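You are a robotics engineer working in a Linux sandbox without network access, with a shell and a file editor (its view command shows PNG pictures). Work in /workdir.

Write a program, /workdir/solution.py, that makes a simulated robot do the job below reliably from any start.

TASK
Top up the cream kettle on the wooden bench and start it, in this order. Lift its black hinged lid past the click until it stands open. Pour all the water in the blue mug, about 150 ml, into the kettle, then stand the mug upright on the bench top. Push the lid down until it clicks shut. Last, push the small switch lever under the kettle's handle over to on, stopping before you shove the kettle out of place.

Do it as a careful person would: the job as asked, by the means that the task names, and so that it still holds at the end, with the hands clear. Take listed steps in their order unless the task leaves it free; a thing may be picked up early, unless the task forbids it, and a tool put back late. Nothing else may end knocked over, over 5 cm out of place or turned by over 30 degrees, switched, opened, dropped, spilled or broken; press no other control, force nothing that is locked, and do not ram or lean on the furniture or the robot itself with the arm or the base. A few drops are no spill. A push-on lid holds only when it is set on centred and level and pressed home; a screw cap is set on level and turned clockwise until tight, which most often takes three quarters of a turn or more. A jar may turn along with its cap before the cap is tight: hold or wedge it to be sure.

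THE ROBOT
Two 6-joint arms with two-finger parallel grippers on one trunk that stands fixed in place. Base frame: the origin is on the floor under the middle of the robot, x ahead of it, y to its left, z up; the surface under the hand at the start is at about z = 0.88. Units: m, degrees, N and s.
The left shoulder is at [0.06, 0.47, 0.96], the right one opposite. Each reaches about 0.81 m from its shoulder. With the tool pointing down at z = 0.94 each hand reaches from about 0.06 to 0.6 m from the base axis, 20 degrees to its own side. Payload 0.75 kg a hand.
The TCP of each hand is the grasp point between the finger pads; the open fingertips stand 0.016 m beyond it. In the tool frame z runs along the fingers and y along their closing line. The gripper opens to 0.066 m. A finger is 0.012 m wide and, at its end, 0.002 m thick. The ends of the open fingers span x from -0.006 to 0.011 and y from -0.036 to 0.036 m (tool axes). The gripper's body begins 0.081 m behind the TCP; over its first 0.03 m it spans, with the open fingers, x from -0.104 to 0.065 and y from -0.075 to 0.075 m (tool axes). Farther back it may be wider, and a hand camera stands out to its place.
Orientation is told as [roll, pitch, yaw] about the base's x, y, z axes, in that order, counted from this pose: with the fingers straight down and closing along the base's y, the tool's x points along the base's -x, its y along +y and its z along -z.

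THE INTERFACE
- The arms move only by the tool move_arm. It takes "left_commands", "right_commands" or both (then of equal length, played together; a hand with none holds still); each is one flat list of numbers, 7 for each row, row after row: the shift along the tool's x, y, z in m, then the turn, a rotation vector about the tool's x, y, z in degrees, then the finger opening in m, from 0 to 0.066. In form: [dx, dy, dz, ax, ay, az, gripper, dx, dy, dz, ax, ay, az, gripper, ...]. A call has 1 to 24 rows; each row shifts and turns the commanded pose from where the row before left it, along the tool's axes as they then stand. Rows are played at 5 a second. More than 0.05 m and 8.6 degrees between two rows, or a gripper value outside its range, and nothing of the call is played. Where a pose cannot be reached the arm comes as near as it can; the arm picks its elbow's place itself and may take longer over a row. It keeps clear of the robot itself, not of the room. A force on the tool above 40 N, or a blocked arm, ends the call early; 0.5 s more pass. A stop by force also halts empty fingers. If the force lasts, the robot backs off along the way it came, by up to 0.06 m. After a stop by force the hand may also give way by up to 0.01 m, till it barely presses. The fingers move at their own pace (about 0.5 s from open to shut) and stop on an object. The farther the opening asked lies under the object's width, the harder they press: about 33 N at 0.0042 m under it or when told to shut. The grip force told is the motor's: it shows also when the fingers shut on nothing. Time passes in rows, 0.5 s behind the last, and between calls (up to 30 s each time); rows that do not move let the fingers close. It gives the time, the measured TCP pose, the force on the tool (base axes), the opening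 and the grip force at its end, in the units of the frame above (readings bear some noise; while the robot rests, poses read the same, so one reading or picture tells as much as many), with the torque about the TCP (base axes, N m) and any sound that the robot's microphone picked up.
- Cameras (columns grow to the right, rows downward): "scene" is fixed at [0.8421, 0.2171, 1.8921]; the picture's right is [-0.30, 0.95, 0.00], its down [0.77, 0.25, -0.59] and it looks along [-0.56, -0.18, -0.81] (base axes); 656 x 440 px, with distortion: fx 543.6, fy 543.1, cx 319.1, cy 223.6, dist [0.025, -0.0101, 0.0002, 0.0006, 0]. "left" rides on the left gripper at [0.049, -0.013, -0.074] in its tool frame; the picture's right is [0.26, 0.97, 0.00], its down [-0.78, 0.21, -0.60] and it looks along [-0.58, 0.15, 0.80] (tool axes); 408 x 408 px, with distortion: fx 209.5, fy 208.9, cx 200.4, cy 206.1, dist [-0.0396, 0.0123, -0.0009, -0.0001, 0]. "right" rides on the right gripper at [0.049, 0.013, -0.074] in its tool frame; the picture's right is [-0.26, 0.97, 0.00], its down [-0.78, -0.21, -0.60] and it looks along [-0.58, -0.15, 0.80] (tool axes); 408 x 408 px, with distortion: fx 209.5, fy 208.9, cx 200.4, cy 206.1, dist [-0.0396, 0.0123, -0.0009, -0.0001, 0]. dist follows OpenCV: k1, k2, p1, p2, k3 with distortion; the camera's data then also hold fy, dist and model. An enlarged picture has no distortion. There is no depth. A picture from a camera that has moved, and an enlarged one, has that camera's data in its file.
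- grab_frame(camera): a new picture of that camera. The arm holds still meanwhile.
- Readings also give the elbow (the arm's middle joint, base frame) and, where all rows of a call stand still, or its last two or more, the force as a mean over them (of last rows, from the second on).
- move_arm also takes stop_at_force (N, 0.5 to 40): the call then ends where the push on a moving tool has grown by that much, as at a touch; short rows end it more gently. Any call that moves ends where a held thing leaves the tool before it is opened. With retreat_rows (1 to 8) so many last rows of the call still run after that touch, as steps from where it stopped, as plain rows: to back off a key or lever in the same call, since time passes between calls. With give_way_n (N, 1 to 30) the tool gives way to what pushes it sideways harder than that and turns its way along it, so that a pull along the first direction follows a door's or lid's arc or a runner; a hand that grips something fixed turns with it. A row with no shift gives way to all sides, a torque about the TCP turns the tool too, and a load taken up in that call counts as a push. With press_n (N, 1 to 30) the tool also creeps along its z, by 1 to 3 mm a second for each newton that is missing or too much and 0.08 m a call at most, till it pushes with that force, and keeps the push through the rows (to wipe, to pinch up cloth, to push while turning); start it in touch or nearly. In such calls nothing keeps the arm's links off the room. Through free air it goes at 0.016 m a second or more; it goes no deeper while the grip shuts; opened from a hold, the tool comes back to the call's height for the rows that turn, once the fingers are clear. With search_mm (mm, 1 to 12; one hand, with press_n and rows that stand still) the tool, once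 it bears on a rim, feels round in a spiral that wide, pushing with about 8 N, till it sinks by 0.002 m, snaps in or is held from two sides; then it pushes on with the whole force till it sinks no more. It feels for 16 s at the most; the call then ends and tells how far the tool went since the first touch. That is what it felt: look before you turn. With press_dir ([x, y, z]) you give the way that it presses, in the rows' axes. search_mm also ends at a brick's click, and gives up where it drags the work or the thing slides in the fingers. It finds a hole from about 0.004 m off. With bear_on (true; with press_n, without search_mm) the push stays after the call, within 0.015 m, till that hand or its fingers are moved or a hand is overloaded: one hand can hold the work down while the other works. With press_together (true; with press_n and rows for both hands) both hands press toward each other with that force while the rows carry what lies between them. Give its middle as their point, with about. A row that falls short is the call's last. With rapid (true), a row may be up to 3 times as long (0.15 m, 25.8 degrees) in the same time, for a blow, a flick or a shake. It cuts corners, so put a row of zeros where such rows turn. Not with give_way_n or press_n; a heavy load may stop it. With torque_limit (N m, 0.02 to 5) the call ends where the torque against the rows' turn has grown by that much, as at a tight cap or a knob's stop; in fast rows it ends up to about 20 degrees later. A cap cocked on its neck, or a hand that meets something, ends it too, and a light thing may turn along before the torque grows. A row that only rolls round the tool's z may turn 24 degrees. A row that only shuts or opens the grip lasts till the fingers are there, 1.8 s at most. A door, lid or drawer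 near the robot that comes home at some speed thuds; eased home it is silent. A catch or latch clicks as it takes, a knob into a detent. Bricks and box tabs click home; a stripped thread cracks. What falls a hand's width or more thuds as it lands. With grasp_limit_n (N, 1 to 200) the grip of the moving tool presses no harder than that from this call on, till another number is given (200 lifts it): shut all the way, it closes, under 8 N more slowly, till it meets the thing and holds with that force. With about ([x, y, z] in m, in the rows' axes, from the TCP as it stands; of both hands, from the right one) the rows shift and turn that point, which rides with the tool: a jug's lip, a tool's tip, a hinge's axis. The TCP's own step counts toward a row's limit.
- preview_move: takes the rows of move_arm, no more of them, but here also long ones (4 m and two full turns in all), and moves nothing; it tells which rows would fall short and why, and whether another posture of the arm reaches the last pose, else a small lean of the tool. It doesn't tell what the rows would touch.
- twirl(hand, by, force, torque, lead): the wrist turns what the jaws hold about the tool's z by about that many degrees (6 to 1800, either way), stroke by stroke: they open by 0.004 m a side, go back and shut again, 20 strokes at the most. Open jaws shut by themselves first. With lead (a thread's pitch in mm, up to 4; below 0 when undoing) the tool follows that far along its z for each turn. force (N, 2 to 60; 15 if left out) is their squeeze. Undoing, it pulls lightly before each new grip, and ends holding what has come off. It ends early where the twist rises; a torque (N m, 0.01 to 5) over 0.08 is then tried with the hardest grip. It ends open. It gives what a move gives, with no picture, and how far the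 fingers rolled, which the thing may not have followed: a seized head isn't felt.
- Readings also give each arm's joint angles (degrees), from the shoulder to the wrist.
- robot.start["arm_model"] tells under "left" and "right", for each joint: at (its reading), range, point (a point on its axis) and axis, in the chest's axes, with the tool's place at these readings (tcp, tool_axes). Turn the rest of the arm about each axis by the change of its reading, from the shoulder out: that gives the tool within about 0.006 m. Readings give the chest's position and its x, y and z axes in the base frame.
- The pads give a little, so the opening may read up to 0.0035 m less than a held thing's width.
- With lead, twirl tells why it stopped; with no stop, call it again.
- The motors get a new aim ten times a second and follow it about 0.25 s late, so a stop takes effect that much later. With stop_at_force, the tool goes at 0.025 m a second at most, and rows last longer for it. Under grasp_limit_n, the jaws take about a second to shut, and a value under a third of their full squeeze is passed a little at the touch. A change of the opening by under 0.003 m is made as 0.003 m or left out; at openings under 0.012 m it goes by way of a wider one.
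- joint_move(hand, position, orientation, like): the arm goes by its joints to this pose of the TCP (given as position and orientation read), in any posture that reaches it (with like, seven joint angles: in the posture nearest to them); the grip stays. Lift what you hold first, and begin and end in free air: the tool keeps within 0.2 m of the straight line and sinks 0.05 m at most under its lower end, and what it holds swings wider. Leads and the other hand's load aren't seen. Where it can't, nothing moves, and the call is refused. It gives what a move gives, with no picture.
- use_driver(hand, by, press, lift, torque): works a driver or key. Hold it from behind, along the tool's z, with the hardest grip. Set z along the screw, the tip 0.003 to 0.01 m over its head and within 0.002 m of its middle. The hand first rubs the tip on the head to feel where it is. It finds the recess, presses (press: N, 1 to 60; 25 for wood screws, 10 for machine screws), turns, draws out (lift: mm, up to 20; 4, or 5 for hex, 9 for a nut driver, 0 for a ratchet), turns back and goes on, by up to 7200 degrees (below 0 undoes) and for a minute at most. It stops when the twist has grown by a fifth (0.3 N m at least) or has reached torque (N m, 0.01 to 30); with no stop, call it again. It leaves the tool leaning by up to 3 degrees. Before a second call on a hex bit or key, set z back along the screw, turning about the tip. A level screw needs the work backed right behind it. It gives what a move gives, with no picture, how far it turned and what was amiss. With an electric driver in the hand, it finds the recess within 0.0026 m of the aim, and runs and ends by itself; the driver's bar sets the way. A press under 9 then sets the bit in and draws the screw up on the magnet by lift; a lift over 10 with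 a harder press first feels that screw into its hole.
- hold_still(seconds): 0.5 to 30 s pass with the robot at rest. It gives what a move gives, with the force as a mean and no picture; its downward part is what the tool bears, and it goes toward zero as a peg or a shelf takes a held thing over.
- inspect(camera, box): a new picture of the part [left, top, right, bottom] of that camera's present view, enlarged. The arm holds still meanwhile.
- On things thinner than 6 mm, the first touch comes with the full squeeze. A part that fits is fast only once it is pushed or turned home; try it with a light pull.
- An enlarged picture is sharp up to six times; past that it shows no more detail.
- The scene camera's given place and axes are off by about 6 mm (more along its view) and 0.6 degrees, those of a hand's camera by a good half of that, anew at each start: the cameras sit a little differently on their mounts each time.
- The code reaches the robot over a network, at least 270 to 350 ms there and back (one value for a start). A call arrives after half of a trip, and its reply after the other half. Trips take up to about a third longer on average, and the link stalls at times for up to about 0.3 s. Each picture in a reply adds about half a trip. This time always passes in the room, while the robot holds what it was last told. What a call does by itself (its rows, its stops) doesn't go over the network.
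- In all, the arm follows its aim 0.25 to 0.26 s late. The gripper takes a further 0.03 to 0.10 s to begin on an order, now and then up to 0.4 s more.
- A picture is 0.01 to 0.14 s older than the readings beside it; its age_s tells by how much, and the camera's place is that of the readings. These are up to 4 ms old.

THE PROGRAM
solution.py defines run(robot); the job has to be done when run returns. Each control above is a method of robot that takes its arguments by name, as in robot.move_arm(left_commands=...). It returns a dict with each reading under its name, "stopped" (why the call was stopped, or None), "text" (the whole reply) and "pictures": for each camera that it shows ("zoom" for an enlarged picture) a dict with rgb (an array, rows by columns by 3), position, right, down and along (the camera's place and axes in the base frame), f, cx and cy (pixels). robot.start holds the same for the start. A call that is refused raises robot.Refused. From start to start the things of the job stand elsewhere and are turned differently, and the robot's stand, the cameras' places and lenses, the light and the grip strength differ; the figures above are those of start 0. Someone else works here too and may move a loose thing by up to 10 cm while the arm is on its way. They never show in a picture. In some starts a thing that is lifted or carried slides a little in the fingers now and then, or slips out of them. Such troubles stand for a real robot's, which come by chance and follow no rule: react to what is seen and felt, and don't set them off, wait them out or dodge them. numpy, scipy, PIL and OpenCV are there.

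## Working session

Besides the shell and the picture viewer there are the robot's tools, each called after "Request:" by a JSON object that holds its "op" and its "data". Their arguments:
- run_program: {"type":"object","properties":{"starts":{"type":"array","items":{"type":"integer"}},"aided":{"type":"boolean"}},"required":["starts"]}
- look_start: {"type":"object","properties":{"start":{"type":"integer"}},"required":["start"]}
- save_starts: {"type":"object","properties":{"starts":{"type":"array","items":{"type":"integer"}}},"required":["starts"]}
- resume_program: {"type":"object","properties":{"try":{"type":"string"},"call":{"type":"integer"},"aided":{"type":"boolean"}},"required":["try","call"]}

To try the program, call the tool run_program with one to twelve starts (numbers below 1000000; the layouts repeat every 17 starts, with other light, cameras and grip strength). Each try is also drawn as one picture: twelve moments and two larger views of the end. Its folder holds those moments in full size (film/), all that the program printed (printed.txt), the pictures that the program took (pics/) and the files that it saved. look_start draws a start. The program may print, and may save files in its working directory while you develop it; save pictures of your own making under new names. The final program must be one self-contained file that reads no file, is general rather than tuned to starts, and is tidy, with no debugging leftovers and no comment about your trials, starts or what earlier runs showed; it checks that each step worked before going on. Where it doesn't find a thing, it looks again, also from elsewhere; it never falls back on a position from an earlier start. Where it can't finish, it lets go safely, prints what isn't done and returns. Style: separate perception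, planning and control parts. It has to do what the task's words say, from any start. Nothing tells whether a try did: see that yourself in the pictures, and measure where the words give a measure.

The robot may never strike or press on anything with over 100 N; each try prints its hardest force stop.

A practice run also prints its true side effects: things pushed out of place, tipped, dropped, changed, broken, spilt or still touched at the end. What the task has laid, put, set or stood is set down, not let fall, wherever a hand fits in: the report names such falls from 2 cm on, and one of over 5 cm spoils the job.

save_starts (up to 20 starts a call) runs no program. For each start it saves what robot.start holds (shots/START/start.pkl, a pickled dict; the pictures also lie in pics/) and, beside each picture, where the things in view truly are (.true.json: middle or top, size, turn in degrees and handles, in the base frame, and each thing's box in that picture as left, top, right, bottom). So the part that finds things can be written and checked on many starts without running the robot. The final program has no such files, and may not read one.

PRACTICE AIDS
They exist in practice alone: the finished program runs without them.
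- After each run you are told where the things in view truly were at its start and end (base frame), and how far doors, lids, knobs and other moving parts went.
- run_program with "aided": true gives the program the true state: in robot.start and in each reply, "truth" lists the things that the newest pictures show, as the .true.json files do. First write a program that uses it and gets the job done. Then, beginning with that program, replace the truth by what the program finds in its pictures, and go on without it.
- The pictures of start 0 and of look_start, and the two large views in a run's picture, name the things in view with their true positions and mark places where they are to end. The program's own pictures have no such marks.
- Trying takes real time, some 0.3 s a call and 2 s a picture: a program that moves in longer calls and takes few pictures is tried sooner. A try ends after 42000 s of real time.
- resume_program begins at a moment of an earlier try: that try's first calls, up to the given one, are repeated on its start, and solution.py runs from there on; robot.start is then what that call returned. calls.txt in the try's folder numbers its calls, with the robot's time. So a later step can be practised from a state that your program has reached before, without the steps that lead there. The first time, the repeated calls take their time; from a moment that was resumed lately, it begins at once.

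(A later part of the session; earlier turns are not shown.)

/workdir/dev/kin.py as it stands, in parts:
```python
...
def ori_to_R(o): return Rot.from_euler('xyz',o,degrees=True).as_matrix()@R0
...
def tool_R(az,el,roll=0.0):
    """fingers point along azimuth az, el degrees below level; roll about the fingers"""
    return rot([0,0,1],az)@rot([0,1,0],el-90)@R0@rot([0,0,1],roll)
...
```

Request:
{"op": "run_program", "data": {"starts": [0], "aided": true}}

```text
start 0: the program ran to its end; ended at 17 s after 13 calls; force stops 0; side effects: none; picture: runs/003_start0/film.png
truly, at the start (base frame, m): kettle lid middle [0.449, -0.105, 1.095], turned to -0.0 degrees (shut 0.0, open 82.0); mug middle [0.369, -0.327, 0.927], turned -95.0 degrees; kettle middle [0.45, -0.077, 0.994], turned 90.0 degrees; merchandise bench top [0.615, -0.4, 0.88], turned -90.0 degrees; kettle switch middle [0.547, -0.053, 0.918], turned to -0.0 degrees (shut 0.0, open 14.0); heat press heat knob middle [0.4, 0.427, 0.932], turned to 0.0 degrees (shut 0.0, open 270.0); badge press ram middle [0.565, -0.35, 1.027], slid to -0.0 (shut 0.0, open 0.078); heat press lid middle [0.579, 0.65, 1.217], turned to 55.0 degrees (shut -1.0, open 55.0); badge press lever middle [0.621, -0.35, 1.255], turned to -0.0 degrees (shut 0.0, open 60.0); badge blank middle [0.35, -0.688, 0.882], turned -90.0 degrees; badge blank middle [0.44, -0.688, 0.882], turned -90.0 degrees
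truly, at the end (base frame, m): kettle lid middle [0.449, -0.105, 1.095], turned to -0.0 degrees (shut 0.0, open 82.0); mug middle [0.369, -0.327, 0.927], turned -95.0 degrees; kettle middle [0.45, -0.077, 0.994], turned 90.0 degrees; merchandise bench top [0.615, -0.4, 0.88], turned -90.0 degrees; kettle switch middle [0.547, -0.053, 0.918], turned to -0.0 degrees (shut 0.0, open 14.0); heat press heat knob middle [0.4, 0.427, 0.932], turned to 0.0 degrees (shut 0.0, open 270.0); badge press ram middle [0.565, -0.35, 1.027], slid to -0.0 (shut 0.0, open 0.078); badge press lever middle [0.621, -0.35, 1.255], turned to -0.0 degrees (shut 0.0, open 60.0); heat press lid middle [0.579, 0.65, 1.217], turned to 55.0 degrees (shut -1.0, open 55.0); kettle base middle [0.45, -0.108, 0.891], turned 90.0 degrees
truly, parts that move: kettle lid turns from 0 (shut) to 82 (open) degrees: -0 at the start, -0 to -0 on the way, -0 at the end; kettle switch turns from 0 (shut) to 14 (open) degrees: -0 at the start, -0 to -0 on the way, -0 at the end; heat press heat knob turns from 0 (shut) to 270 (open) degrees: 0 at the start, 0 to 0 on the way, 0 at the end; badge press ram slides from 0 (shut) to 78 (open) mm: -0 at the start, -0 to -0 on the way, -0 at the end; heat press lid turns from -1 (shut) to 55 (open) degrees: 55 at the start, 55 to 55 on the way, 55 at the end; badge press lever turns from 0 (shut) to 60 (open) degrees: -0 at the start, -0 to -0 on the way, -0 at the end
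/workdir/runs/003_start0 ['.link', 'solution.py', 'printed.txt', 'pics'] 3.13.15 (main, Aug  5 2026, 12:25:43) [GCC 15.3.0] True
<class 'list'>
goto [ 0.33 -0.33  1.2 ] err mm [-3.7 -0.8  1.2] deg [-0.3  0.3 -0.5] F [-10.2, -5.0, -14.0] [26.2, -11.5, 0.0, 75.3, 2.3, 106.8, -12.6] None [] 2.9
clock: 2.9
left_position: [0.3006, 0.4702, 1.1585]
left_orientation: [0.0, 0.3, -0.1]
left_ft_force: [-1.2, 1.8, -2.1]
left_wrist_torque: [-0.11, -0.22, -0.11]
left_grip_width: 0.0659
left_grip_force: 0.1
left_joint angles: [0.0, -19.3, 0.0, 90.7, 0.0, 108.9, -0.2]
left_elbow: [0.017, 0.47, 1.263]
right_position: [0.3263, -0.3308, 1.2012]
right_orientation: [0.0, -9.6, 39.5]
right_ft_force: [-10.2, -5.0, -14.0]
right_wrist_torque: [-0.12, 0.14, -0.02]
right_grip_width: 0.0659
right_grip_force: 0.1
right_joint angles: [26.2, -11.5, 0.0, 75.3, 2.3, 106.8, -12.6]
right_elbow: [0.0589, -0.4708, 1.266]
right joints allow a turn about the tool's z of: [180.0, -160.0]
chest position: [-0.0001, 0.0001, 0.9599]
chest axes: [[1.0, 0.0, 0.0], [0.0, 1.0, 0.0], [0.0, 0.0, 1.0]]
taken dict_keys(['stopped', 'text', 'taken', 'truth', 'pictures'])
goto [ 0.36 -0.25  1.2 ] err mm [-4.5 -1.3  5. ] deg [-0.4 -0.3 -0.5] F [0.7, 0.7, 7.9] [33.0, -9.1, 0.0, 75.4, 6.4, 89.6, -15.2] None [] 4.7
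goto [ 0.41 -0.18  1.18] err mm [-1.3 -0.7 -2.4] deg [-0.9  0.5 -0.2] F [-11.6, -8.8, -11.2] [34.9, -0.3, 0.0, 74.2, 11.3, 74.0, -20.0] None [] 6.1
goto [ 0.45 -0.18  1.16] err mm [-0.9 -0.1 -1.6] deg [-0.6 -0.2 -0.4] F [-16.4, -5.8, -11.4] [22.8, 7.6, 0.0, 72.4, 37.1, 75.2, -58.7] None [] 8.1
goto [ 0.45 -0.15  1.15] err mm [-1.  -3.8 -3.4] deg [-0.6  0.4 -0.5] F [-17.9, -7.9, -11.0] [24.4, 14.3, 0.0, 65.5, 40.1, 80.8, -64.5] None [] 9.3
goto [ 0.45 -0.15  1.15] err mm [-1.  -3.  -2.8] deg [-0.5  0.4 -0.3] F [-18.1, -8.1, -11.2] [24.5, 14.4, 0.0, 65.3, 40.2, 80.9, -64.6] None [] 10.3
goto [ 0.33 -0.33  1.2 ] err mm [ 2.7  2.4 -6.4] deg [-0.6  0.7  0.3] F [5.7, 1.3, -1.4] [26.1, -10.4, 0.0, 75.8, 2.3, 105.9, -13.4] None [] 13.1
goto [ 0.33 -0.34  1.06] err mm [-0.4 -0.3  3.9] deg [-0.  -0.3 -0.1] F [2.9, 1.6, 7.1] [25.8, -11.5, 0.0, 101.9, -0.2, 89.4, -14.2] None [] 14.9
goto [ 0.33 -0.34  1.2 ] err mm [-1.6  2.2 -1.6] deg [-0.2  0.1 -0. ] F [-10.6, -4.3, -13.6] [24.6, -12.0, 0.0, 76.5, 2.6, 106.1, -14.5] None [] 16.7
```

```bash
cd /workdir; ls -R runs/003_start0; cat runs/003_start0/calls.txt | cut -c1-200; cat runs/003_start0/pics/*zoom*.json
```

```text
runs/003_start0:
calls.txt
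film
film.png
log.pkl
pics
printed.txt
solution.py

runs/003_start0/film:
00_0s.png
01_0s.png
02_6s.png
03_6s.png
04_6s.png
05_6s.png
06_13s.png
07_13s.png
08_13s.png
09_13s.png
10_17s.png
11_17s.png

runs/003_start0/pics:
000_left.json
000_left.png
000_right.json
000_right.png
000_scene.json
000_scene.png
001_zoom.json
001_zoom.png
002_zoom.json
002_zoom.png
004_right.json
004_right.png
008_zoom.json
008_zoom.png
1 0.2 s inspect
2 0.6 s inspect
3 2.9 s move_arm
4 3.1 s grab_frame
5 4.7 s move_arm
6 6.1 s move_arm
7 6.4 s inspect
8 8.1 s move_arm
9 9.3 s move_arm
10 10.3 s move_arm
11 13.1 s move_arm
12 14.9 s move_arm
13 16.7 s move_arm
{"position": [0.8421, 0.2171, 1.8921], "right": [-0.3045, 0.9525, 0.0], "down": [0.7698, 0.246, -0.589], "along": [-0.5611, -0.1793, -0.8081], "f": 1509.8, "cx": 588.8, "cy": -17.9, "age_s": 0.032}{"position": [0.8421, 0.2171, 1.8921], "right": [-0.3045, 0.9525, 0.0], "down": [0.7698, 0.246, -0.589], "along": [-0.5611, -0.1793, -0.8081], "f": 3018.2, "cx": 1319.9, "cy": 47.8, "age_s": 0.037}{"position": [0.3509, -0.2395, 1.2117], "right": [-0.6693, 0.7292, 0.1424], "down": [0.3437, 0.1341, 0.9294], "along": [0.6586, 0.6711, -0.3404], "f": 417.5, "cx": 204.7, "cy": 319.0, "age_s": 0.021}
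```

View /workdir/runs/003_start0/film.png

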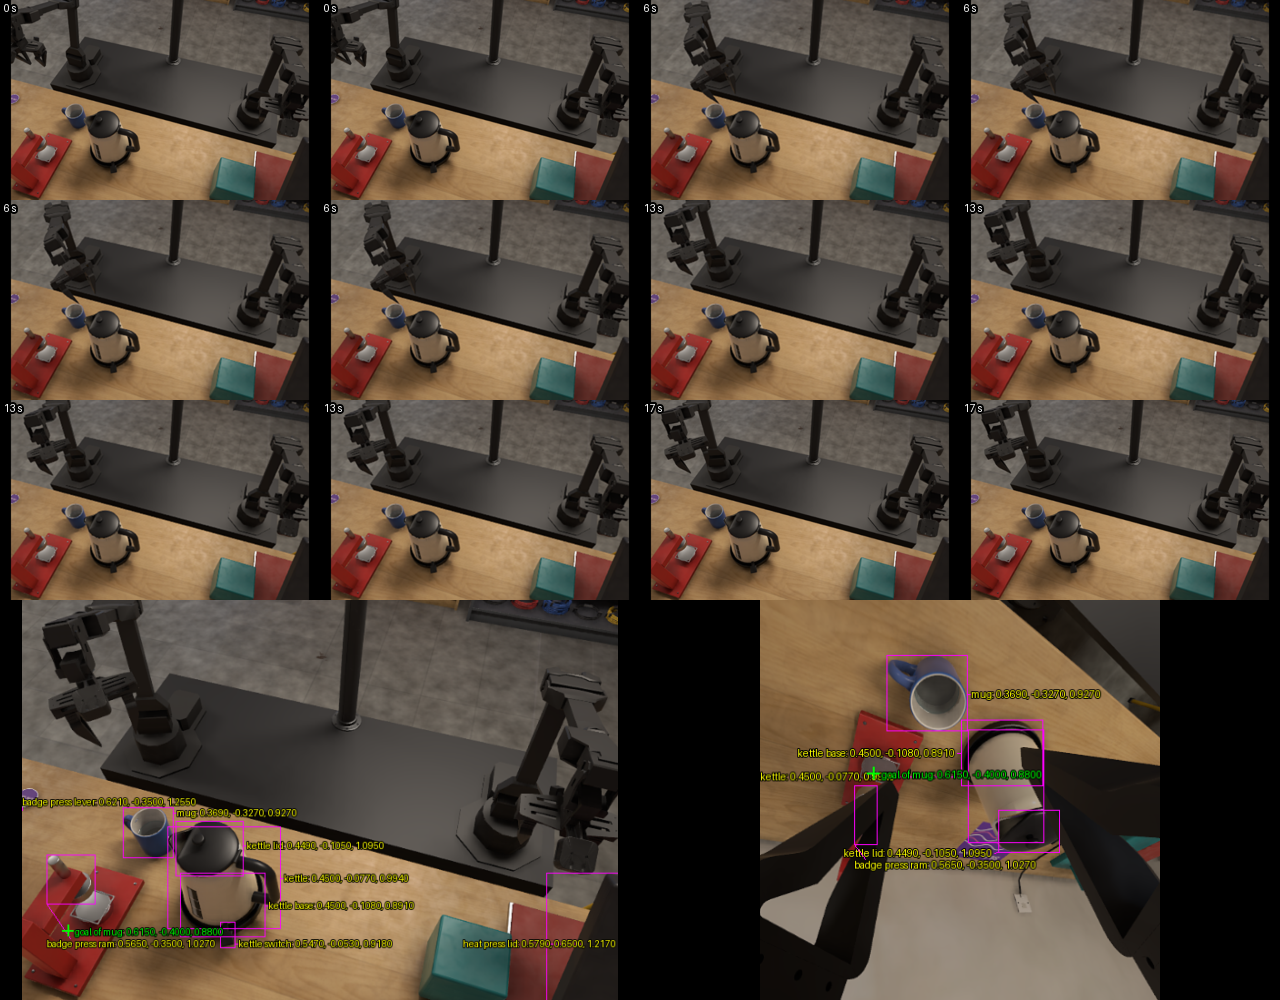

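```bash
cd /workdir; python3 -c "
import cv2,numpy as np
ims=[cv2.imread(f'runs/003_start0/pics/{n}.png') for n in ['001_zoom','002_zoom','008_zoom']]
print([i.shape for i in ims])
h=max(i.shape[0] for i in ims)
out=np.hstack([np.pad(i,((0,h-i.shape[0]),(0,0),(0,0))) for i in ims])
out=(255*(out/255.)**0.7).astype(np.uint8)
cv2.imwrite('tmp/a.png',out)"
```

```text
[(444, 656, 3), (444, 656, 3), (408, 408, 3)]
```

View /workdir/tmp/a.png

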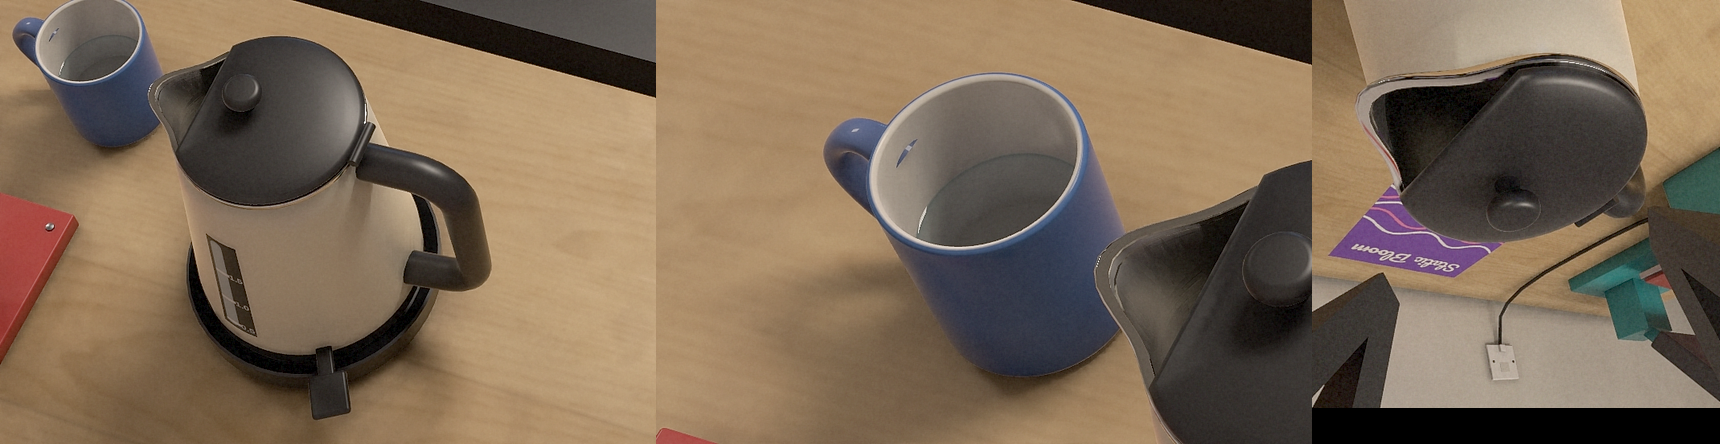

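```bash
cd /workdir/dev && cat > ex.py <<'EOF'
"""exploration helpers"""
import numpy as np, pickle, os, sys, time
from kin import *
np.set_printoptions(suppress=True,precision=4,linewidth=160)
LOG=[]
def project(pic,P):
    P=np.atleast_2d(P)-pic['position']
    x=P@pic['right']; y=P@pic['down']; z=P@pic['along']; x=x/z; y=y/z
    if 'dist' in pic:
        k1,k2,p1,p2,k3=pic['dist']; r2=x*x+y*y; s=1+k1*r2+k2*r2*r2
        x,y=x*s+2*p1*x*y+p2*(r2+2*x*x),y*s+p1*(r2+2*y*y)+2*p2*x*y
    return np.c_[pic['f']*x+pic['cx'],pic.get('fy',pic['f'])*y+pic['cy']]
class Hand:
    def __init__(s,robot,side):
        s.robot=robot; s.side=side; s.g=0.066; s.last=robot.start
        s.p=np.array(robot.start[side+'_position']); s.R=ori_to_R(robot.start[side+'_orientation'])
    def meas(s): return np.array(s.last[s.side+'_position']),ori_to_R(s.last[s.side+'_orientation'])
    def path(s,poses,tag='',**kw):
        rows=[]
        for p,R in poses:
            rows.append(list(s.R.T@(p-s.p))+list(np.degrees(Rot.from_matrix(s.R.T@R).as_rotvec()))+[s.g]); s.p=np.array(p); s.R=R
        for i in range(0,len(rows),24):
            r=s.robot.move_arm(**{s.side+'_commands':[float(x) for row in rows[i:i+24] for x in row]},**kw)
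            if r['stopped']: break
        s.last=r; pm,Rm=s.meas()
        extra=[l for l in r['text'].split('\n') if not l.startswith(('left_','right_','chest','clock','right joints','left joints'))]
        print(tag,r['clock'],'to',np.round(s.p,4),'err',np.round((pm-s.p)*1000,1),np.round(np.degrees(Rot.from_matrix(Rm@s.R.T).as_rotvec()),1),'F',r[s.side+'_ft_force'],'q',np.round(r[s.side+'_joint angles']).astype(int),'g',r[s.side+'_grip_width'],r[s.side+'_grip_force'],r['stopped'] or '',*extra)
        return r
    def goto(s,p,R=None,step=0.03,turn=7,tag='',**kw):
        p=np.array(p,float); R=s.R if R is None else R
        rv=Rot.from_matrix(s.R.T@R).as_rotvec()
        n=int(max(1,np.ceil(np.linalg.norm(p-s.p)/step),np.ceil(np.degrees(np.linalg.norm(rv))/turn)))
        return s.path([(s.p+(p-s.p)*t,s.R@Rot.from_rotvec(rv*t).as_matrix()) for t in np.arange(1,n+1)/n],tag,**kw)
    def grip(s,g,**kw):
        s.g=g; return s.path([(s.p,s.R)]*2,'grip',**kw)
    def snap(s,tag=''):
        r=s.robot.grab_frame(camera=s.side); pic=r['pictures'][s.side]
        LOG.append(dict(tag=tag,side=s.side,pic=pic,pose=s.meas(),q=s.last[s.side+'_joint angles'],g=s.last[s.side+'_grip_width'],truth=r.get('truth'))); return pic
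    def zoom(s,pic,P,rad,tag='',cam=None):
        c=project(pic,P)[0]; h=rad*pic['f']/((np.array(P)-pic['position'])@pic['along'])
        H,W=pic['rgb'].shape[:2]
        box=[int(max(0,c[0]-h)),int(max(0,c[1]-h)),int(min(W,c[0]+h)),int(min(H,c[1]+h))]
        r=s.robot.inspect(camera=cam or s.side,box=box); z=r['pictures']['zoom']
        LOG.append(dict(tag=tag,side=cam or s.side,pic=z,pose=s.meas(),q=s.last[s.side+'_joint angles'],g=s.last[s.side+'_grip_width'],truth=r.get('truth'))); return z
def save(): pickle.dump(LOG,open('log.pkl','wb'))
def truth(r): return {t['name']:t for t in r['truth']}
EOF
cat > /workdir/solution.py <<'EOF'
import sys; sys.path.insert(0,'/workdir/dev')
from ex import *
def run(robot):
    T=truth(robot.start)
    K=np.array(T['kettle']['centre'])*[1,1,0]+[0,-0.031,0]; M=np.array(T['mug']['centre'])
    Z=np.array([0,0,1.0])
    h=Hand(robot,'right'); sc=robot.start['pictures']['scene']
    h.zoom(sc,K+Z*1.0,0.14,'scene kettle',cam='scene')
    h.zoom(sc,K+[0.09,0.05,0.92],0.05,'scene switch',cam='scene')
    h.zoom(sc,M,0.08,'scene mug',cam='scene')
    h.goto([0.3,-0.33,1.22],tool_R(40,80))
    h.goto(K+[-0.17,-0.05,1.18],tool_R(35,60)); p=h.snap('a'); h.zoom(p,K+Z*1.04,0.12,'a')
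    h.goto(K+[-0.17,-0.03,1.08],tool_R(25,45)); p=h.snap('side'); h.zoom(p,K+Z*1.1,0.09,'side')
    h.goto(K+[-0.17,-0.03,1.0],tool_R(25,55)); p=h.snap('side2'); h.zoom(p,K+Z*0.93,0.11,'side2')
    h.goto(K+[-0.17,-0.05,1.18],tool_R(35,60))
    h.goto(K+[-0.02,-0.12,1.18],tool_R(75,70)); p=h.snap('front'); h.zoom(p,K+Z*1.09,0.09,'front')
    h.goto(K+[0,-0.03,1.17],tool_R(75,50)); p=h.snap('front2')
    h.goto(K+[-0.1,-0.15,1.2],tool_R(45,70))
    h.goto(M+[0,0,0.15],tool_R(40,90)); p=h.snap('mugtop')
    h.goto(M+[-0.05,-0.05,0.10],tool_R(40,80)); p=h.snap('mugside'); h.zoom(p,M,0.08,'mugside')
    h.goto([0.3,-0.45,1.2],tool_R(0,90))
    l=Hand(robot,'left')
    l.goto([0.25,0.3,1.18],tool_R(-45,80))
    l.goto(K+[0.0,0.28,1.10],tool_R(-60,70)); p=l.snap('back'); l.zoom(p,K+Z*0.99,0.15,'back')
    l.goto(K+[0.1,0.2,1.0],tool_R(-50,50)); p=l.snap('switch')
    l.goto(K+[0.11,0.11,0.96],tool_R(-55,45)); p=l.snap('switch2'); l.zoom(p,K+[0.09,0.05,0.92],0.045,'switch2')
    l.goto(K+[0.1,0.2,1.0],tool_R(-50,50))
    save()
EOF
cat > /workdir/dev/mont.py <<'EOF'
import sys,pickle,cv2,numpy as np
def montage(ims,out,cols=4,size=408,gamma=0.75,labels=None):
    T=[]
    for i,im in enumerate(ims):
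        s=size/max(im.shape[:2]); im=cv2.resize(im,None,fx=s,fy=s,interpolation=cv2.INTER_AREA if s<1 else cv2.INTER_CUBIC)
        im=(255*(im/255.)**gamma).astype(np.uint8)
        im=np.ascontiguousarray(np.pad(im,((0,size-im.shape[0]),(0,size-im.shape[1]),(0,0))))
        if labels: cv2.putText(im,str(labels[i]),(5,16),0,0.5,(255,255,0),1)
        T.append(im)
    while len(T)%cols: T.append(np.zeros_like(T[0]))
    cv2.imwrite(out,np.vstack([np.hstack(T[i:i+cols]) for i in range(0,len(T),cols)])[:,:,::-1])
if __name__=='__main__':
    L=pickle.load(open(sys.argv[1]+'/log.pkl','rb'))
    idx=eval(sys.argv[2]) if len(sys.argv)>2 else range(len(L))
    montage([L[i]['pic']['rgb'] for i in idx],'/workdir/tmp/a.png',cols=int(sys.argv[3]) if len(sys.argv)>3 else 4,size=int(sys.argv[4]) if len(sys.argv)>4 else 408,labels=[f"{i} {L[i]['tag']}" for i in idx])
EOF
```

```text
(no output)
```

Request:
{"op": "run_program", "data": {"starts": [0], "aided": true}}

```text
start 0: the program ran to its end; ended at 39 s after 36 calls; force stops 0; side effects: none; picture: runs/004_start0/film.png
truly, at the start (base frame, m): kettle lid middle [0.449, -0.105, 1.095], turned to -0.0 degrees (shut 0.0, open 82.0); mug middle [0.369, -0.327, 0.927], turned -95.0 degrees; kettle middle [0.45, -0.077, 0.994], turned 90.0 degrees; merchandise bench top [0.615, -0.4, 0.88], turned -90.0 degrees; kettle switch middle [0.547, -0.053, 0.918], turned to -0.0 degrees (shut 0.0, open 14.0); heat press heat knob middle [0.4, 0.427, 0.932], turned to 0.0 degrees (shut 0.0, open 270.0); badge press ram middle [0.565, -0.35, 1.027], slid to -0.0 (shut 0.0, open 0.078); heat press lid middle [0.579, 0.65, 1.217], turned to 55.0 degrees (shut -1.0, open 55.0); badge press lever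 middle [0.621, -0.35, 1.255], turned to -0.0 degrees (shut 0.0, open 60.0); badge blank middle [0.35, -0.688, 0.882], turned -90.0 degrees; badge blank middle [0.44, -0.688, 0.882], turned -90.0 degrees
truly, at the end (base frame, m): kettle lid middle [0.449, -0.105, 1.095], turned to -0.0 degrees (shut 0.0, open 82.0); mug middle [0.369, -0.327, 0.927], turned -95.0 degrees; kettle middle [0.45, -0.077, 0.994], turned 90.0 degrees; merchandise bench top [0.615, -0.4, 0.88], turned -90.0 degrees; kettle switch middle [0.547, -0.053, 0.918], turned to -0.0 degrees (shut 0.0, open 14.0); kettle base middle [0.45, -0.108, 0.891], turned 90.0 degrees; transfer sheet middle [0.8, 0.12, 0.88], its own corners [[0.68, 0.24, 0.881], [0.68, 0.0, 0.88], [0.92, 0.0, 0.881], [0.92, 0.24, 0.88]], 100% lying open; badge press ram middle [0.565, -0.35, 1.027], slid to -0.0 (shut 0.0, open 0.078); badge press lever middle [0.621, -0.35, 1.255], turned to -0.0 degrees (shut 0.0, open 60.0); badge blank middle [0.35, -0.688, 0.882], turned -90.0 degrees; badge blank middle [0.44, -0.688, 0.882], turned -90.0 degrees
truly, parts that move: kettle lid turns from 0 (shut) to 82 (open) degrees: -0 at the start, -0 to -0 on the way, -0 at the end; kettle switch turns from 0 (shut) to 14 (open) degrees: -0 at the start, -0 to -0 on the way, -0 at the end; heat press heat knob turns from 0 (shut) to 270 (open) degrees: 0 at the start, 0 to 0 on the way, 0 at the end; badge press ram slides from 0 (shut) to 78 (open) mm: -0 at the start, -0 to -0 on the way, -0 at the end; heat press lid turns from -1 (shut) to 55 (open) degrees: 55 at the start, 55 to 55 on the way, 55 at the end; badge press lever turns from 0 (shut) to 60 (open) degrees: -0 at the start, -0 to -0 on the way, -0 at the end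; heat press power switch turns from -12 (shut) to 12 (open) degrees: -12 at the start, -12 to -12 on the way, -12 at the end
 3.2 to [ 0.3  -0.33  1.22] err [-3.  -0.5  1.8] [-0.4 -0.  -0.6] F [-8.9, -4.5, -16.1] q [ 30 -14   0  74   2 111  -9] g 0.0659 0.1 
 5.2 to [ 0.28  -0.158  1.18 ] err [-3.7 -0.7  3.7] [-0.3 -0.3  0.1] F [1.0, 0.9, 8.2] q [ 62 -11   0  83 -14  81  26] g 0.0659 0.1 
 7.7 to [ 0.28  -0.138  1.08 ] err [ 1.5  2.4 -1.1] [-0.6  0.1 -0.5] F [2.1, 5.5, 5.9] q [ 71 -12   0 111 -39  55  62] g 0.0659 0.0 
 10.0 to [ 0.28  -0.138  1.   ] err [ 1.9 -1.5  4.7] [-0.1 -0.8 -0.2] F [-0.8, 2.3, 6.4] q [ 68  -7   0 116 -32  48  60] g 0.0659 0.0 
 13.1 to [ 0.28  -0.158  1.18 ] err [-4.4  1.2 -5.7] [-0.9 -0.4  0.2] F [-5.1, -8.4, -10.3] q [ 63 -11   0  85 -14  80  27] g 0.0659 0.2 
 15.1 to [ 0.43  -0.228  1.18 ] err [ 0.2  0.1 -1.4] [-0.4 -0.1 -0.6] F [-17.8, -7.8, -15.4] q [ 27  12   0  53  14 101 -43] g 0.0659 0.0 
 17.5 to [ 0.45  -0.138  1.17 ] err [ 0.4 -2.6  3.5] [-0.7 -0.4 -0.1] F [3.1, 1.2, 8.4] q [ 30  13   0  60  27  78 -44] g 0.0659 0.1 
 20.0 to [ 0.35  -0.258  1.2  ] err [ 6.6  3.7 -5.5] [-0.8  0.5  0.4] F [10.6, 5.9, 7.9] q [ 34  -6   0  73   4  94 -10] g 0.0659 0.1 
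 21.8 to [ 0.369 -0.327  1.077] err [-0.3  3.2  5.4] [ 0.1 -0.8  0.2] F [1.1, 0.9, 7.6] q [ 26  -4   0  90   0  93 -15] g 0.0659 0.0 
 23.6 to [ 0.319 -0.377  1.027] err [ 1.8  0.6 -3.4] [-0.8  1.1  0.1] F [11.5, 4.4, 5.4] q [ 17 -20   0 118   4  74 -24] g 0.0659 0.0 
 26.7 to [ 0.3  -0.45  1.2 ] err [-3.5  2.1 -3.3] [-0.2 -0.2  0.5] F [-10.2, 0.4, -12.7] q [  6 -17   0  81   0 116   5] g 0.0659 0.1 
 28.9 to [0.25 0.3  1.18] err [-1.7  2.5 -2.7] [0.4 0.  0.7] F [-5.2, 5.2, -10.1] q [ 41 -22   0  90   0 103  -3] g 0.0659 0.1 
 31.5 to [0.45  0.172 1.1  ] err [-3.9  2.1 -4.5] [0.9 0.3 0.2] F [-14.3, 9.4, -8.1] q [ 34  14   0  67   8  82 -26] g 0.0659 0.1 
 34.4 to [0.55  0.092 1.   ] err [-0.3  3.6 -4.4] [ 1.4  0.5 -0.4] F [-17.0, 11.3, -3.4] q [ 34  29   0  69  14  45 -23] g 0.0659 0.0 
 36.4 to [0.56  0.002 0.96 ] err [-1.5  5.8 -7.7] [1.4 0.6 0.1] F [-18.2, 14.7, -1.0] q [ 40  43   0  55  16  41 -23] g 0.0659 0.1 
 38.8 to [0.55  0.092 1.   ] err [  4.4  -1.3 -27.4] [ 1.4  1.3 -0.1] F [19.0, -13.2, -0.5] q [ 34  32   0  68  14  44 -23] g 0.0659 0.1
```

```bash
cd /workdir; python3 dev/mont.py runs/004_start0 "range(20)" 5 380
```

```text
(no output)
```

View /workdir/tmp/a.png

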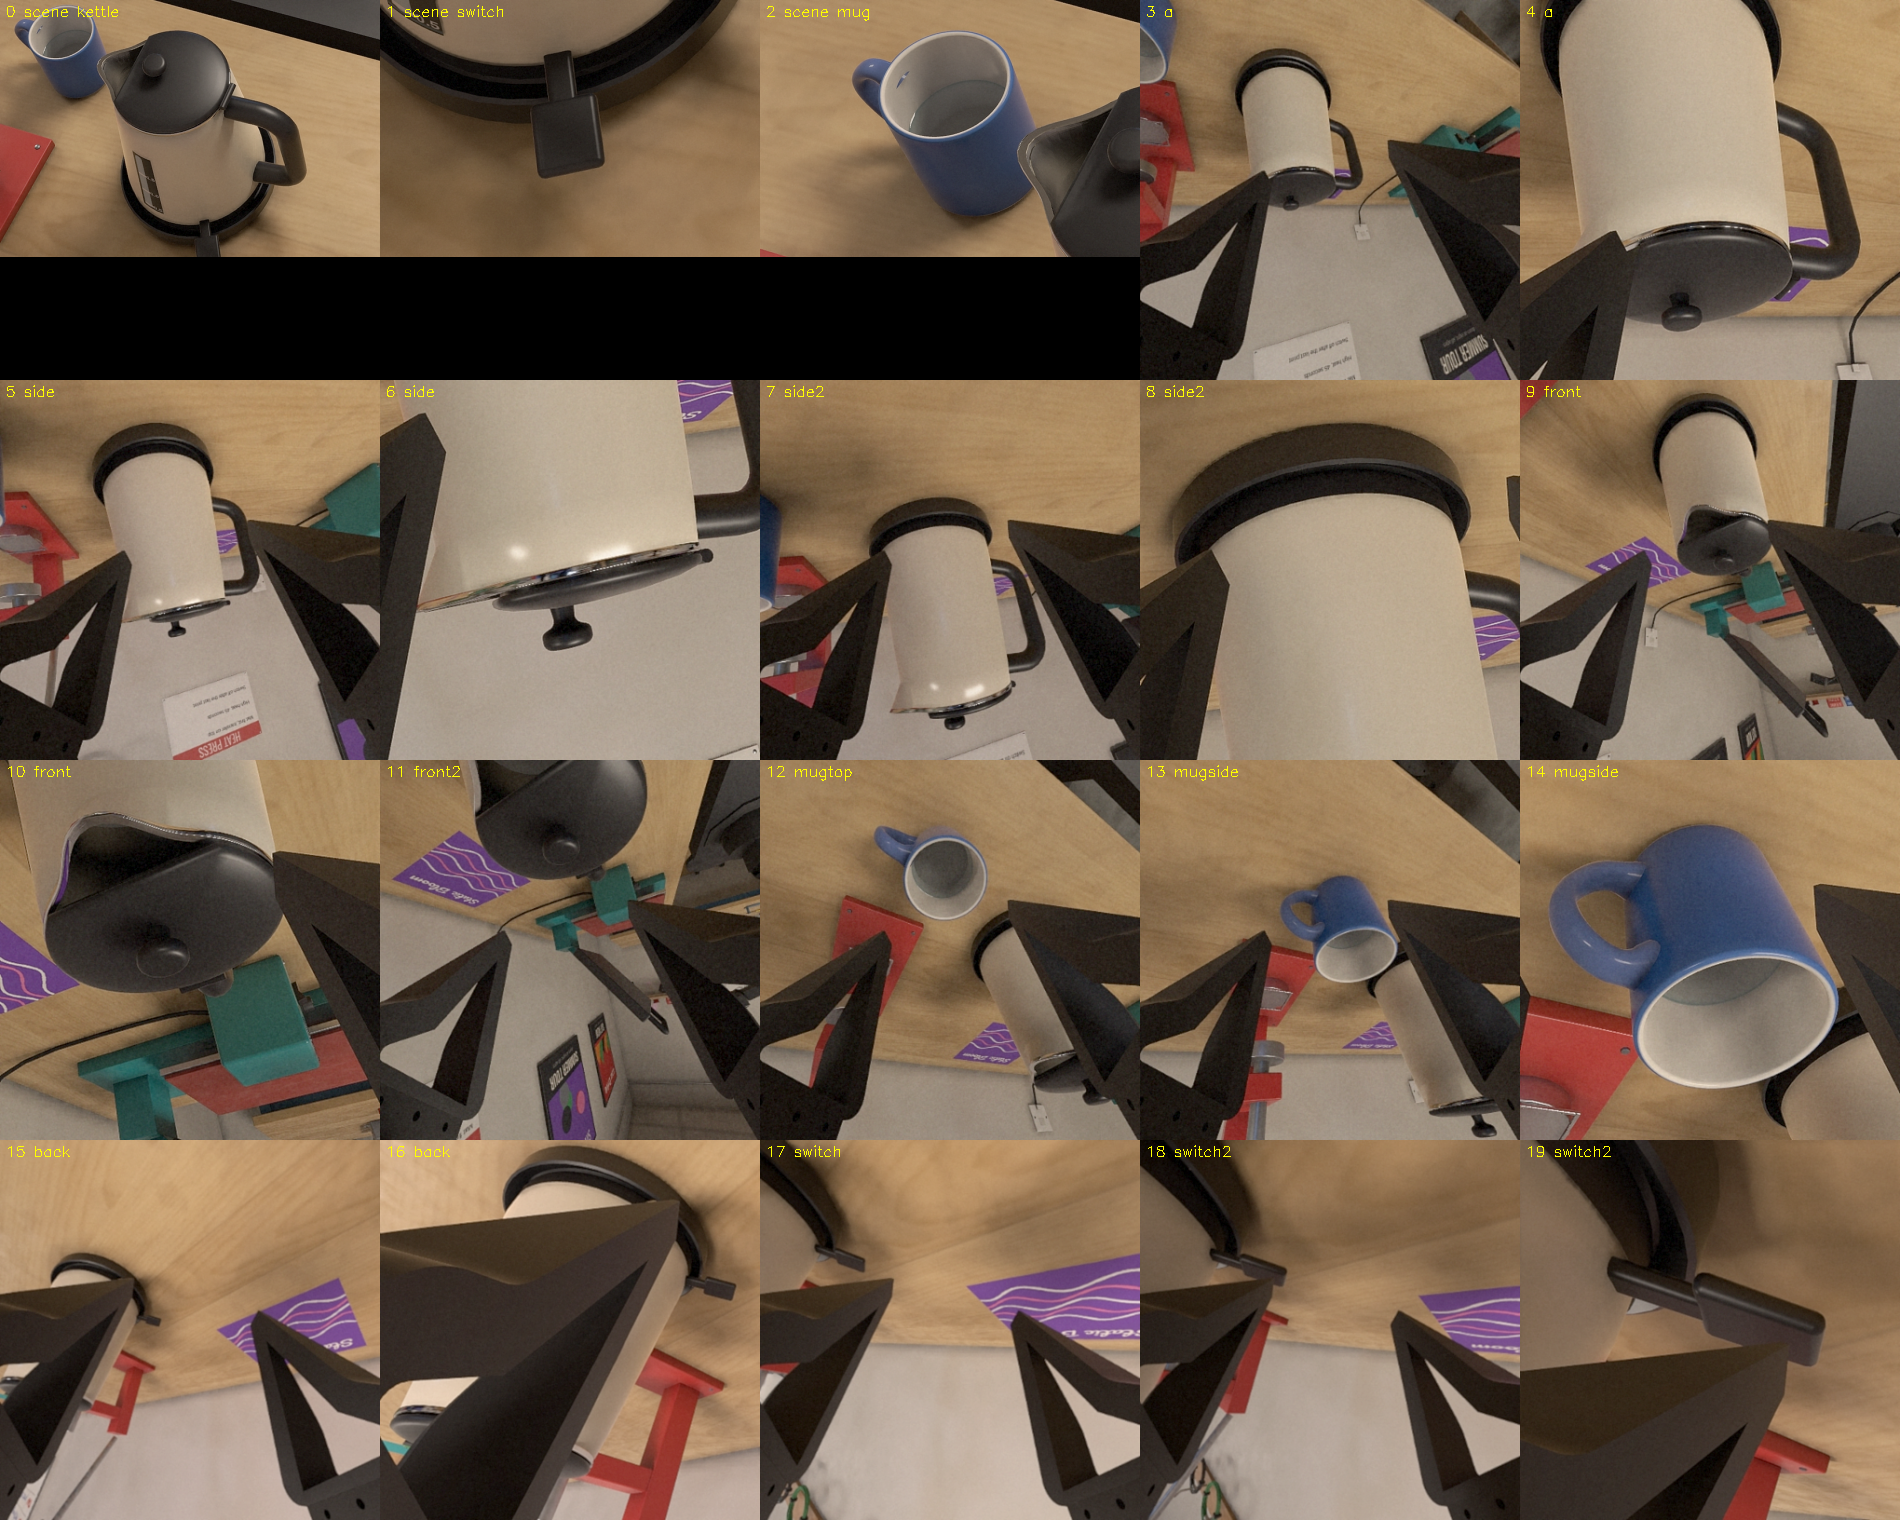

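```bash
cd /workdir/dev && cat > ov0.py <<'EOF'
from ex import *
import cv2
from mont import montage
L=pickle.load(open('../runs/004_start0/log.pkl','rb'))
K=np.array([0.45,-0.108,0.88]); M=np.array([0.369,-0.327,0.88])
def circ(c,r,z,n=120):
    a=np.linspace(0,2*np.pi,n); return c+np.c_[r*np.cos(a),r*np.sin(a),np.full(n,z)]
ims=[]
for i in [0,2,4,6,8,10,12,13,18]:
    pic=L[i]['pic']; im=cv2.resize(pic['rgb'],None,fx=1.5,fy=1.5)
    for c,r,z in [(K,0.089,0),(K,0.089,0.022),(K,0.077,0.036),(K,0.06,0.214),(K+[0,-0.013,0],0.011,0.238),(M,0.039,0),(M,0.039,0.095),(K+[0.101,0.058,0],0.003,0.042)]:
        P=circ(c,r,z)
        if ((P-pic['position'])@pic['along']).min()<0.02: continue
        uv=(project(pic,P)+0.5)*1.5-0.5
        cv2.polylines(im,[np.round(uv*8).astype(np.int32)],False,(0,255,0),1,cv2.LINE_AA,3)
    ims.append(im)
montage(ims,'../tmp/a.png',3,600)
EOF
python3 ov0.py
```

```text
(no output)
```

View /workdir/tmp/a.png

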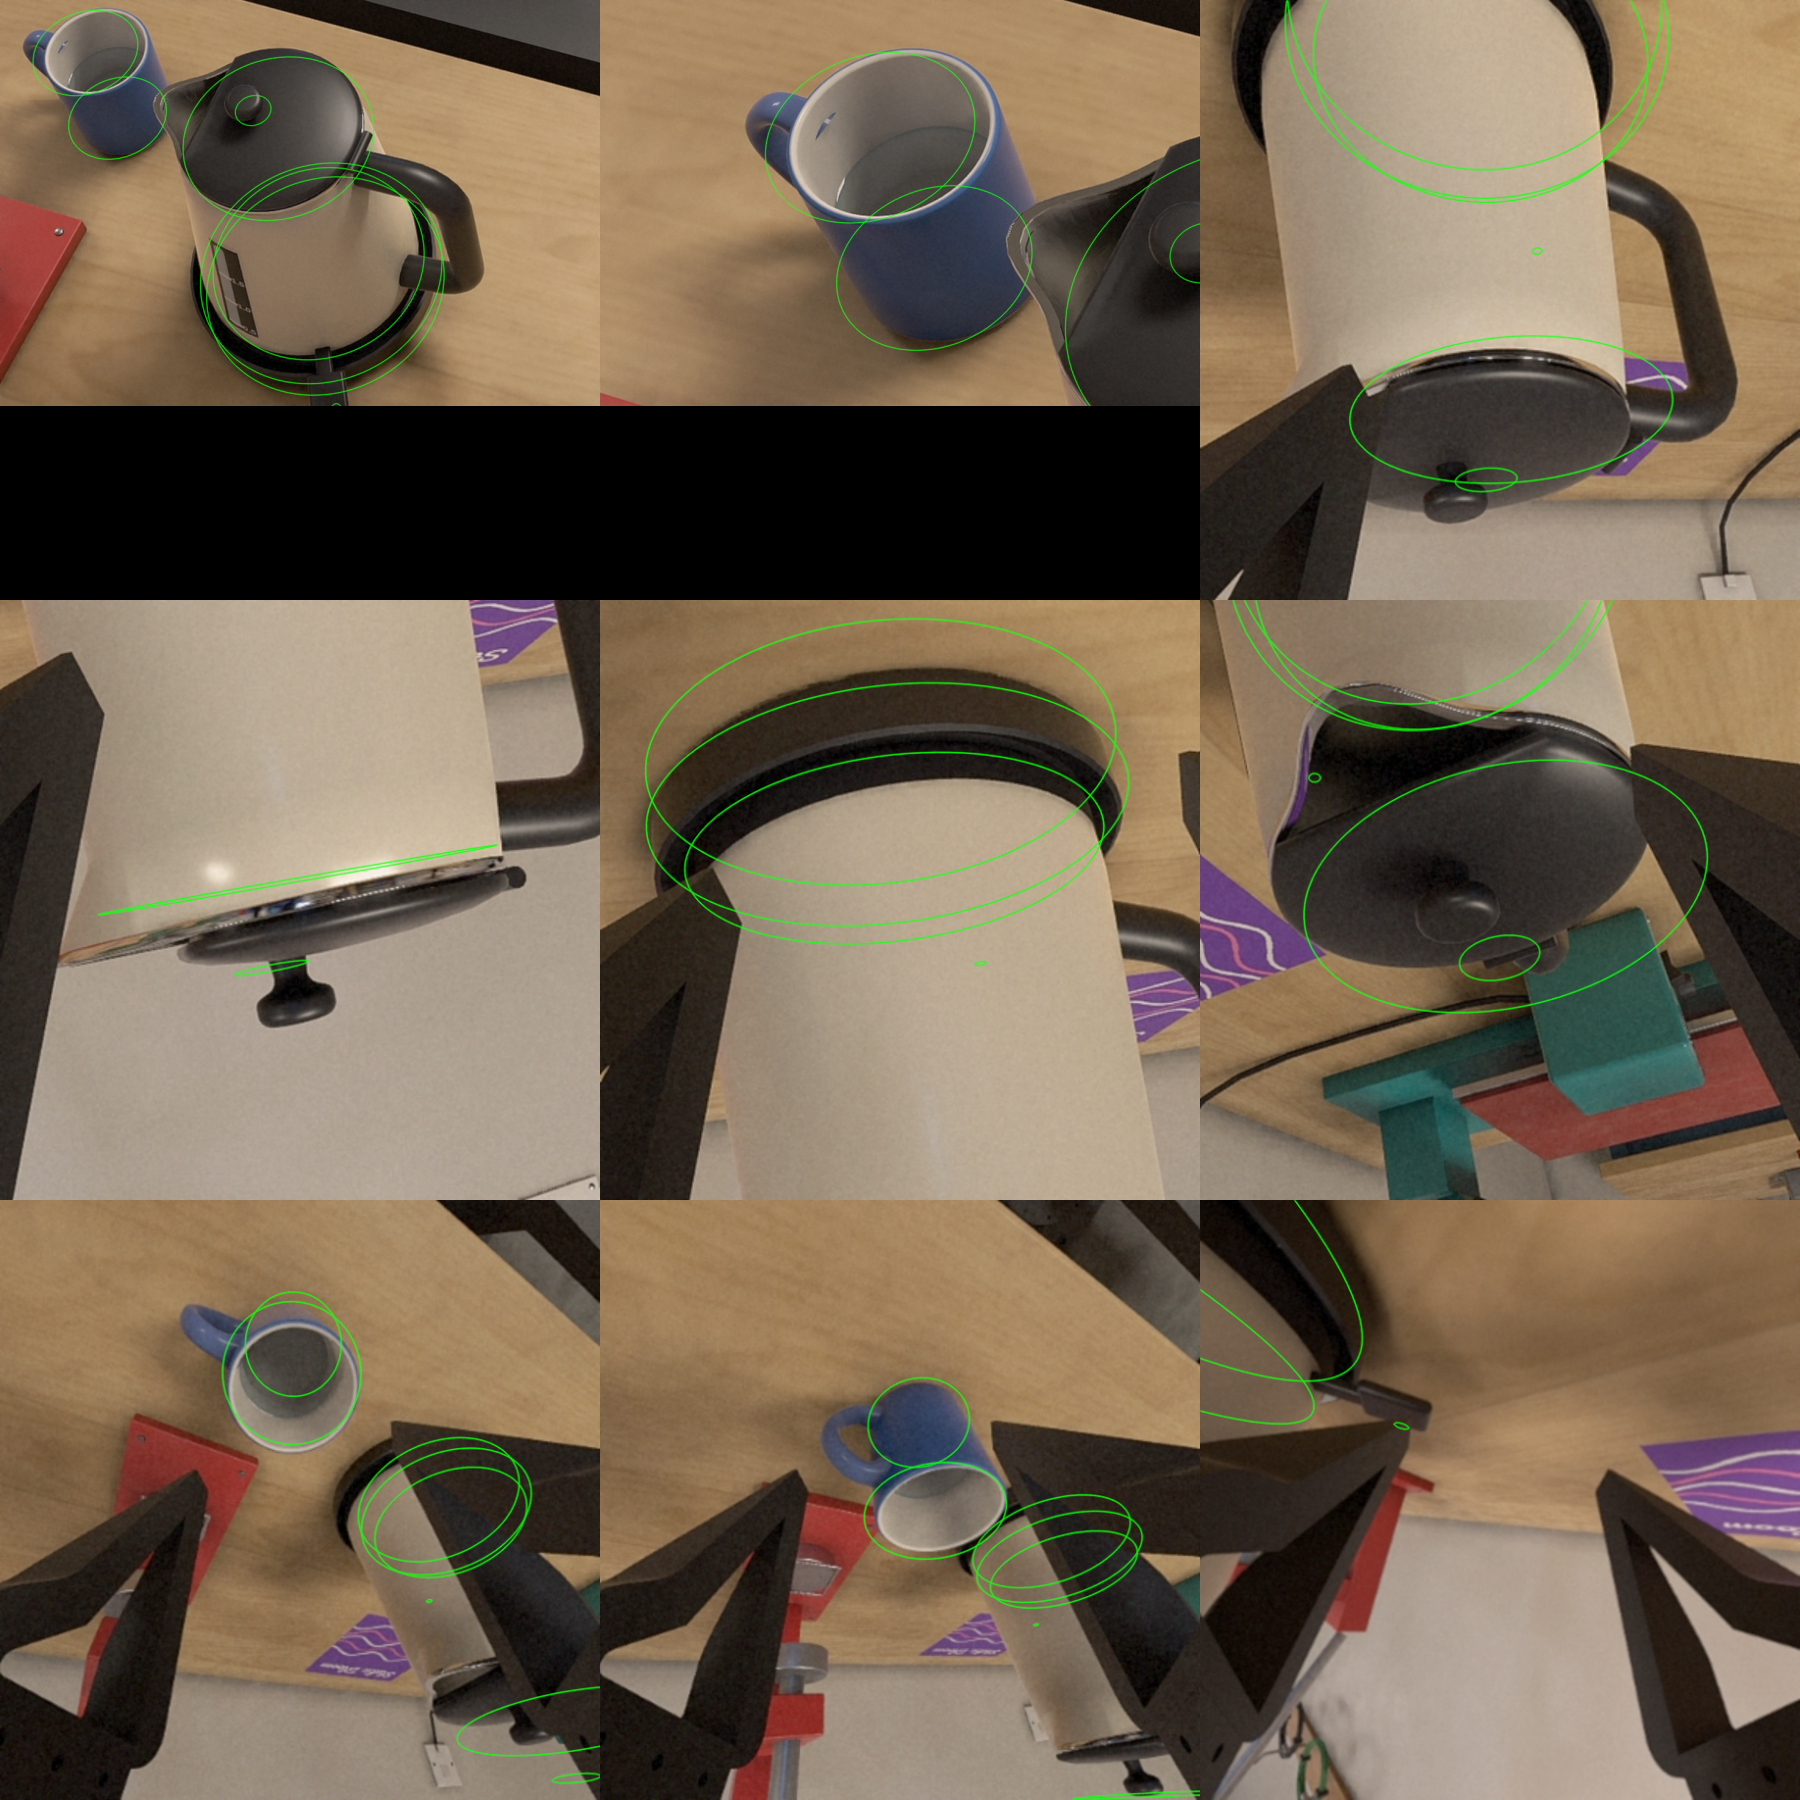

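```bash
cat > /workdir/solution.py <<'EOF'
import sys; sys.path.insert(0,'/workdir/dev')
from ex import *
def run(robot):
    h=Hand(robot,'right'); l=Hand(robot,'left'); sc=robot.start['pictures']['scene']
    h.goto([0.3,-0.5,1.15],tool_R(0,112))
    for g in [0.066,0.04,0.02,0.0]:
        h.grip(g); p=h.snap(f'g{g}')
        if g in (0.066,0.0):
            P,R=h.meas(); h.zoom(p,P+R[:,2]*0.01,0.05,f'z{g}')
    h.grip(0.04)
    h.goto([0.3,-0.3,1.25],tool_R(40,60))
    h.goto([0.27,-0.08,1.24],tool_R(40,30))
    l.goto([0.25,0.3,1.22],tool_R(-45,80))
    l.goto([0.22,0.14,1.25],tool_R(-85,50)); p=l.snap('other')
    P,R=h.meas(); l.zoom(p,P-R[:,2]*0.05,0.13,'other')
    h.goto(h.p,tool_R(10,30)); p=l.snap('other')
    P,R=h.meas(); l.zoom(p,P-R[:,2]*0.05,0.13,'other'); l.zoom(p,P-R[:,2]*0.02,0.05,'other')
    h.zoom(sc,P-R[:,2]*0.08,0.13,'scene',cam='scene')
    h.goto(h.p,tool_R(10,30,-90)); p=l.snap('other')
    P,R=h.meas(); l.zoom(p,P-R[:,2]*0.05,0.13,'other')
    save()
EOF
```

```text
(no output)
```

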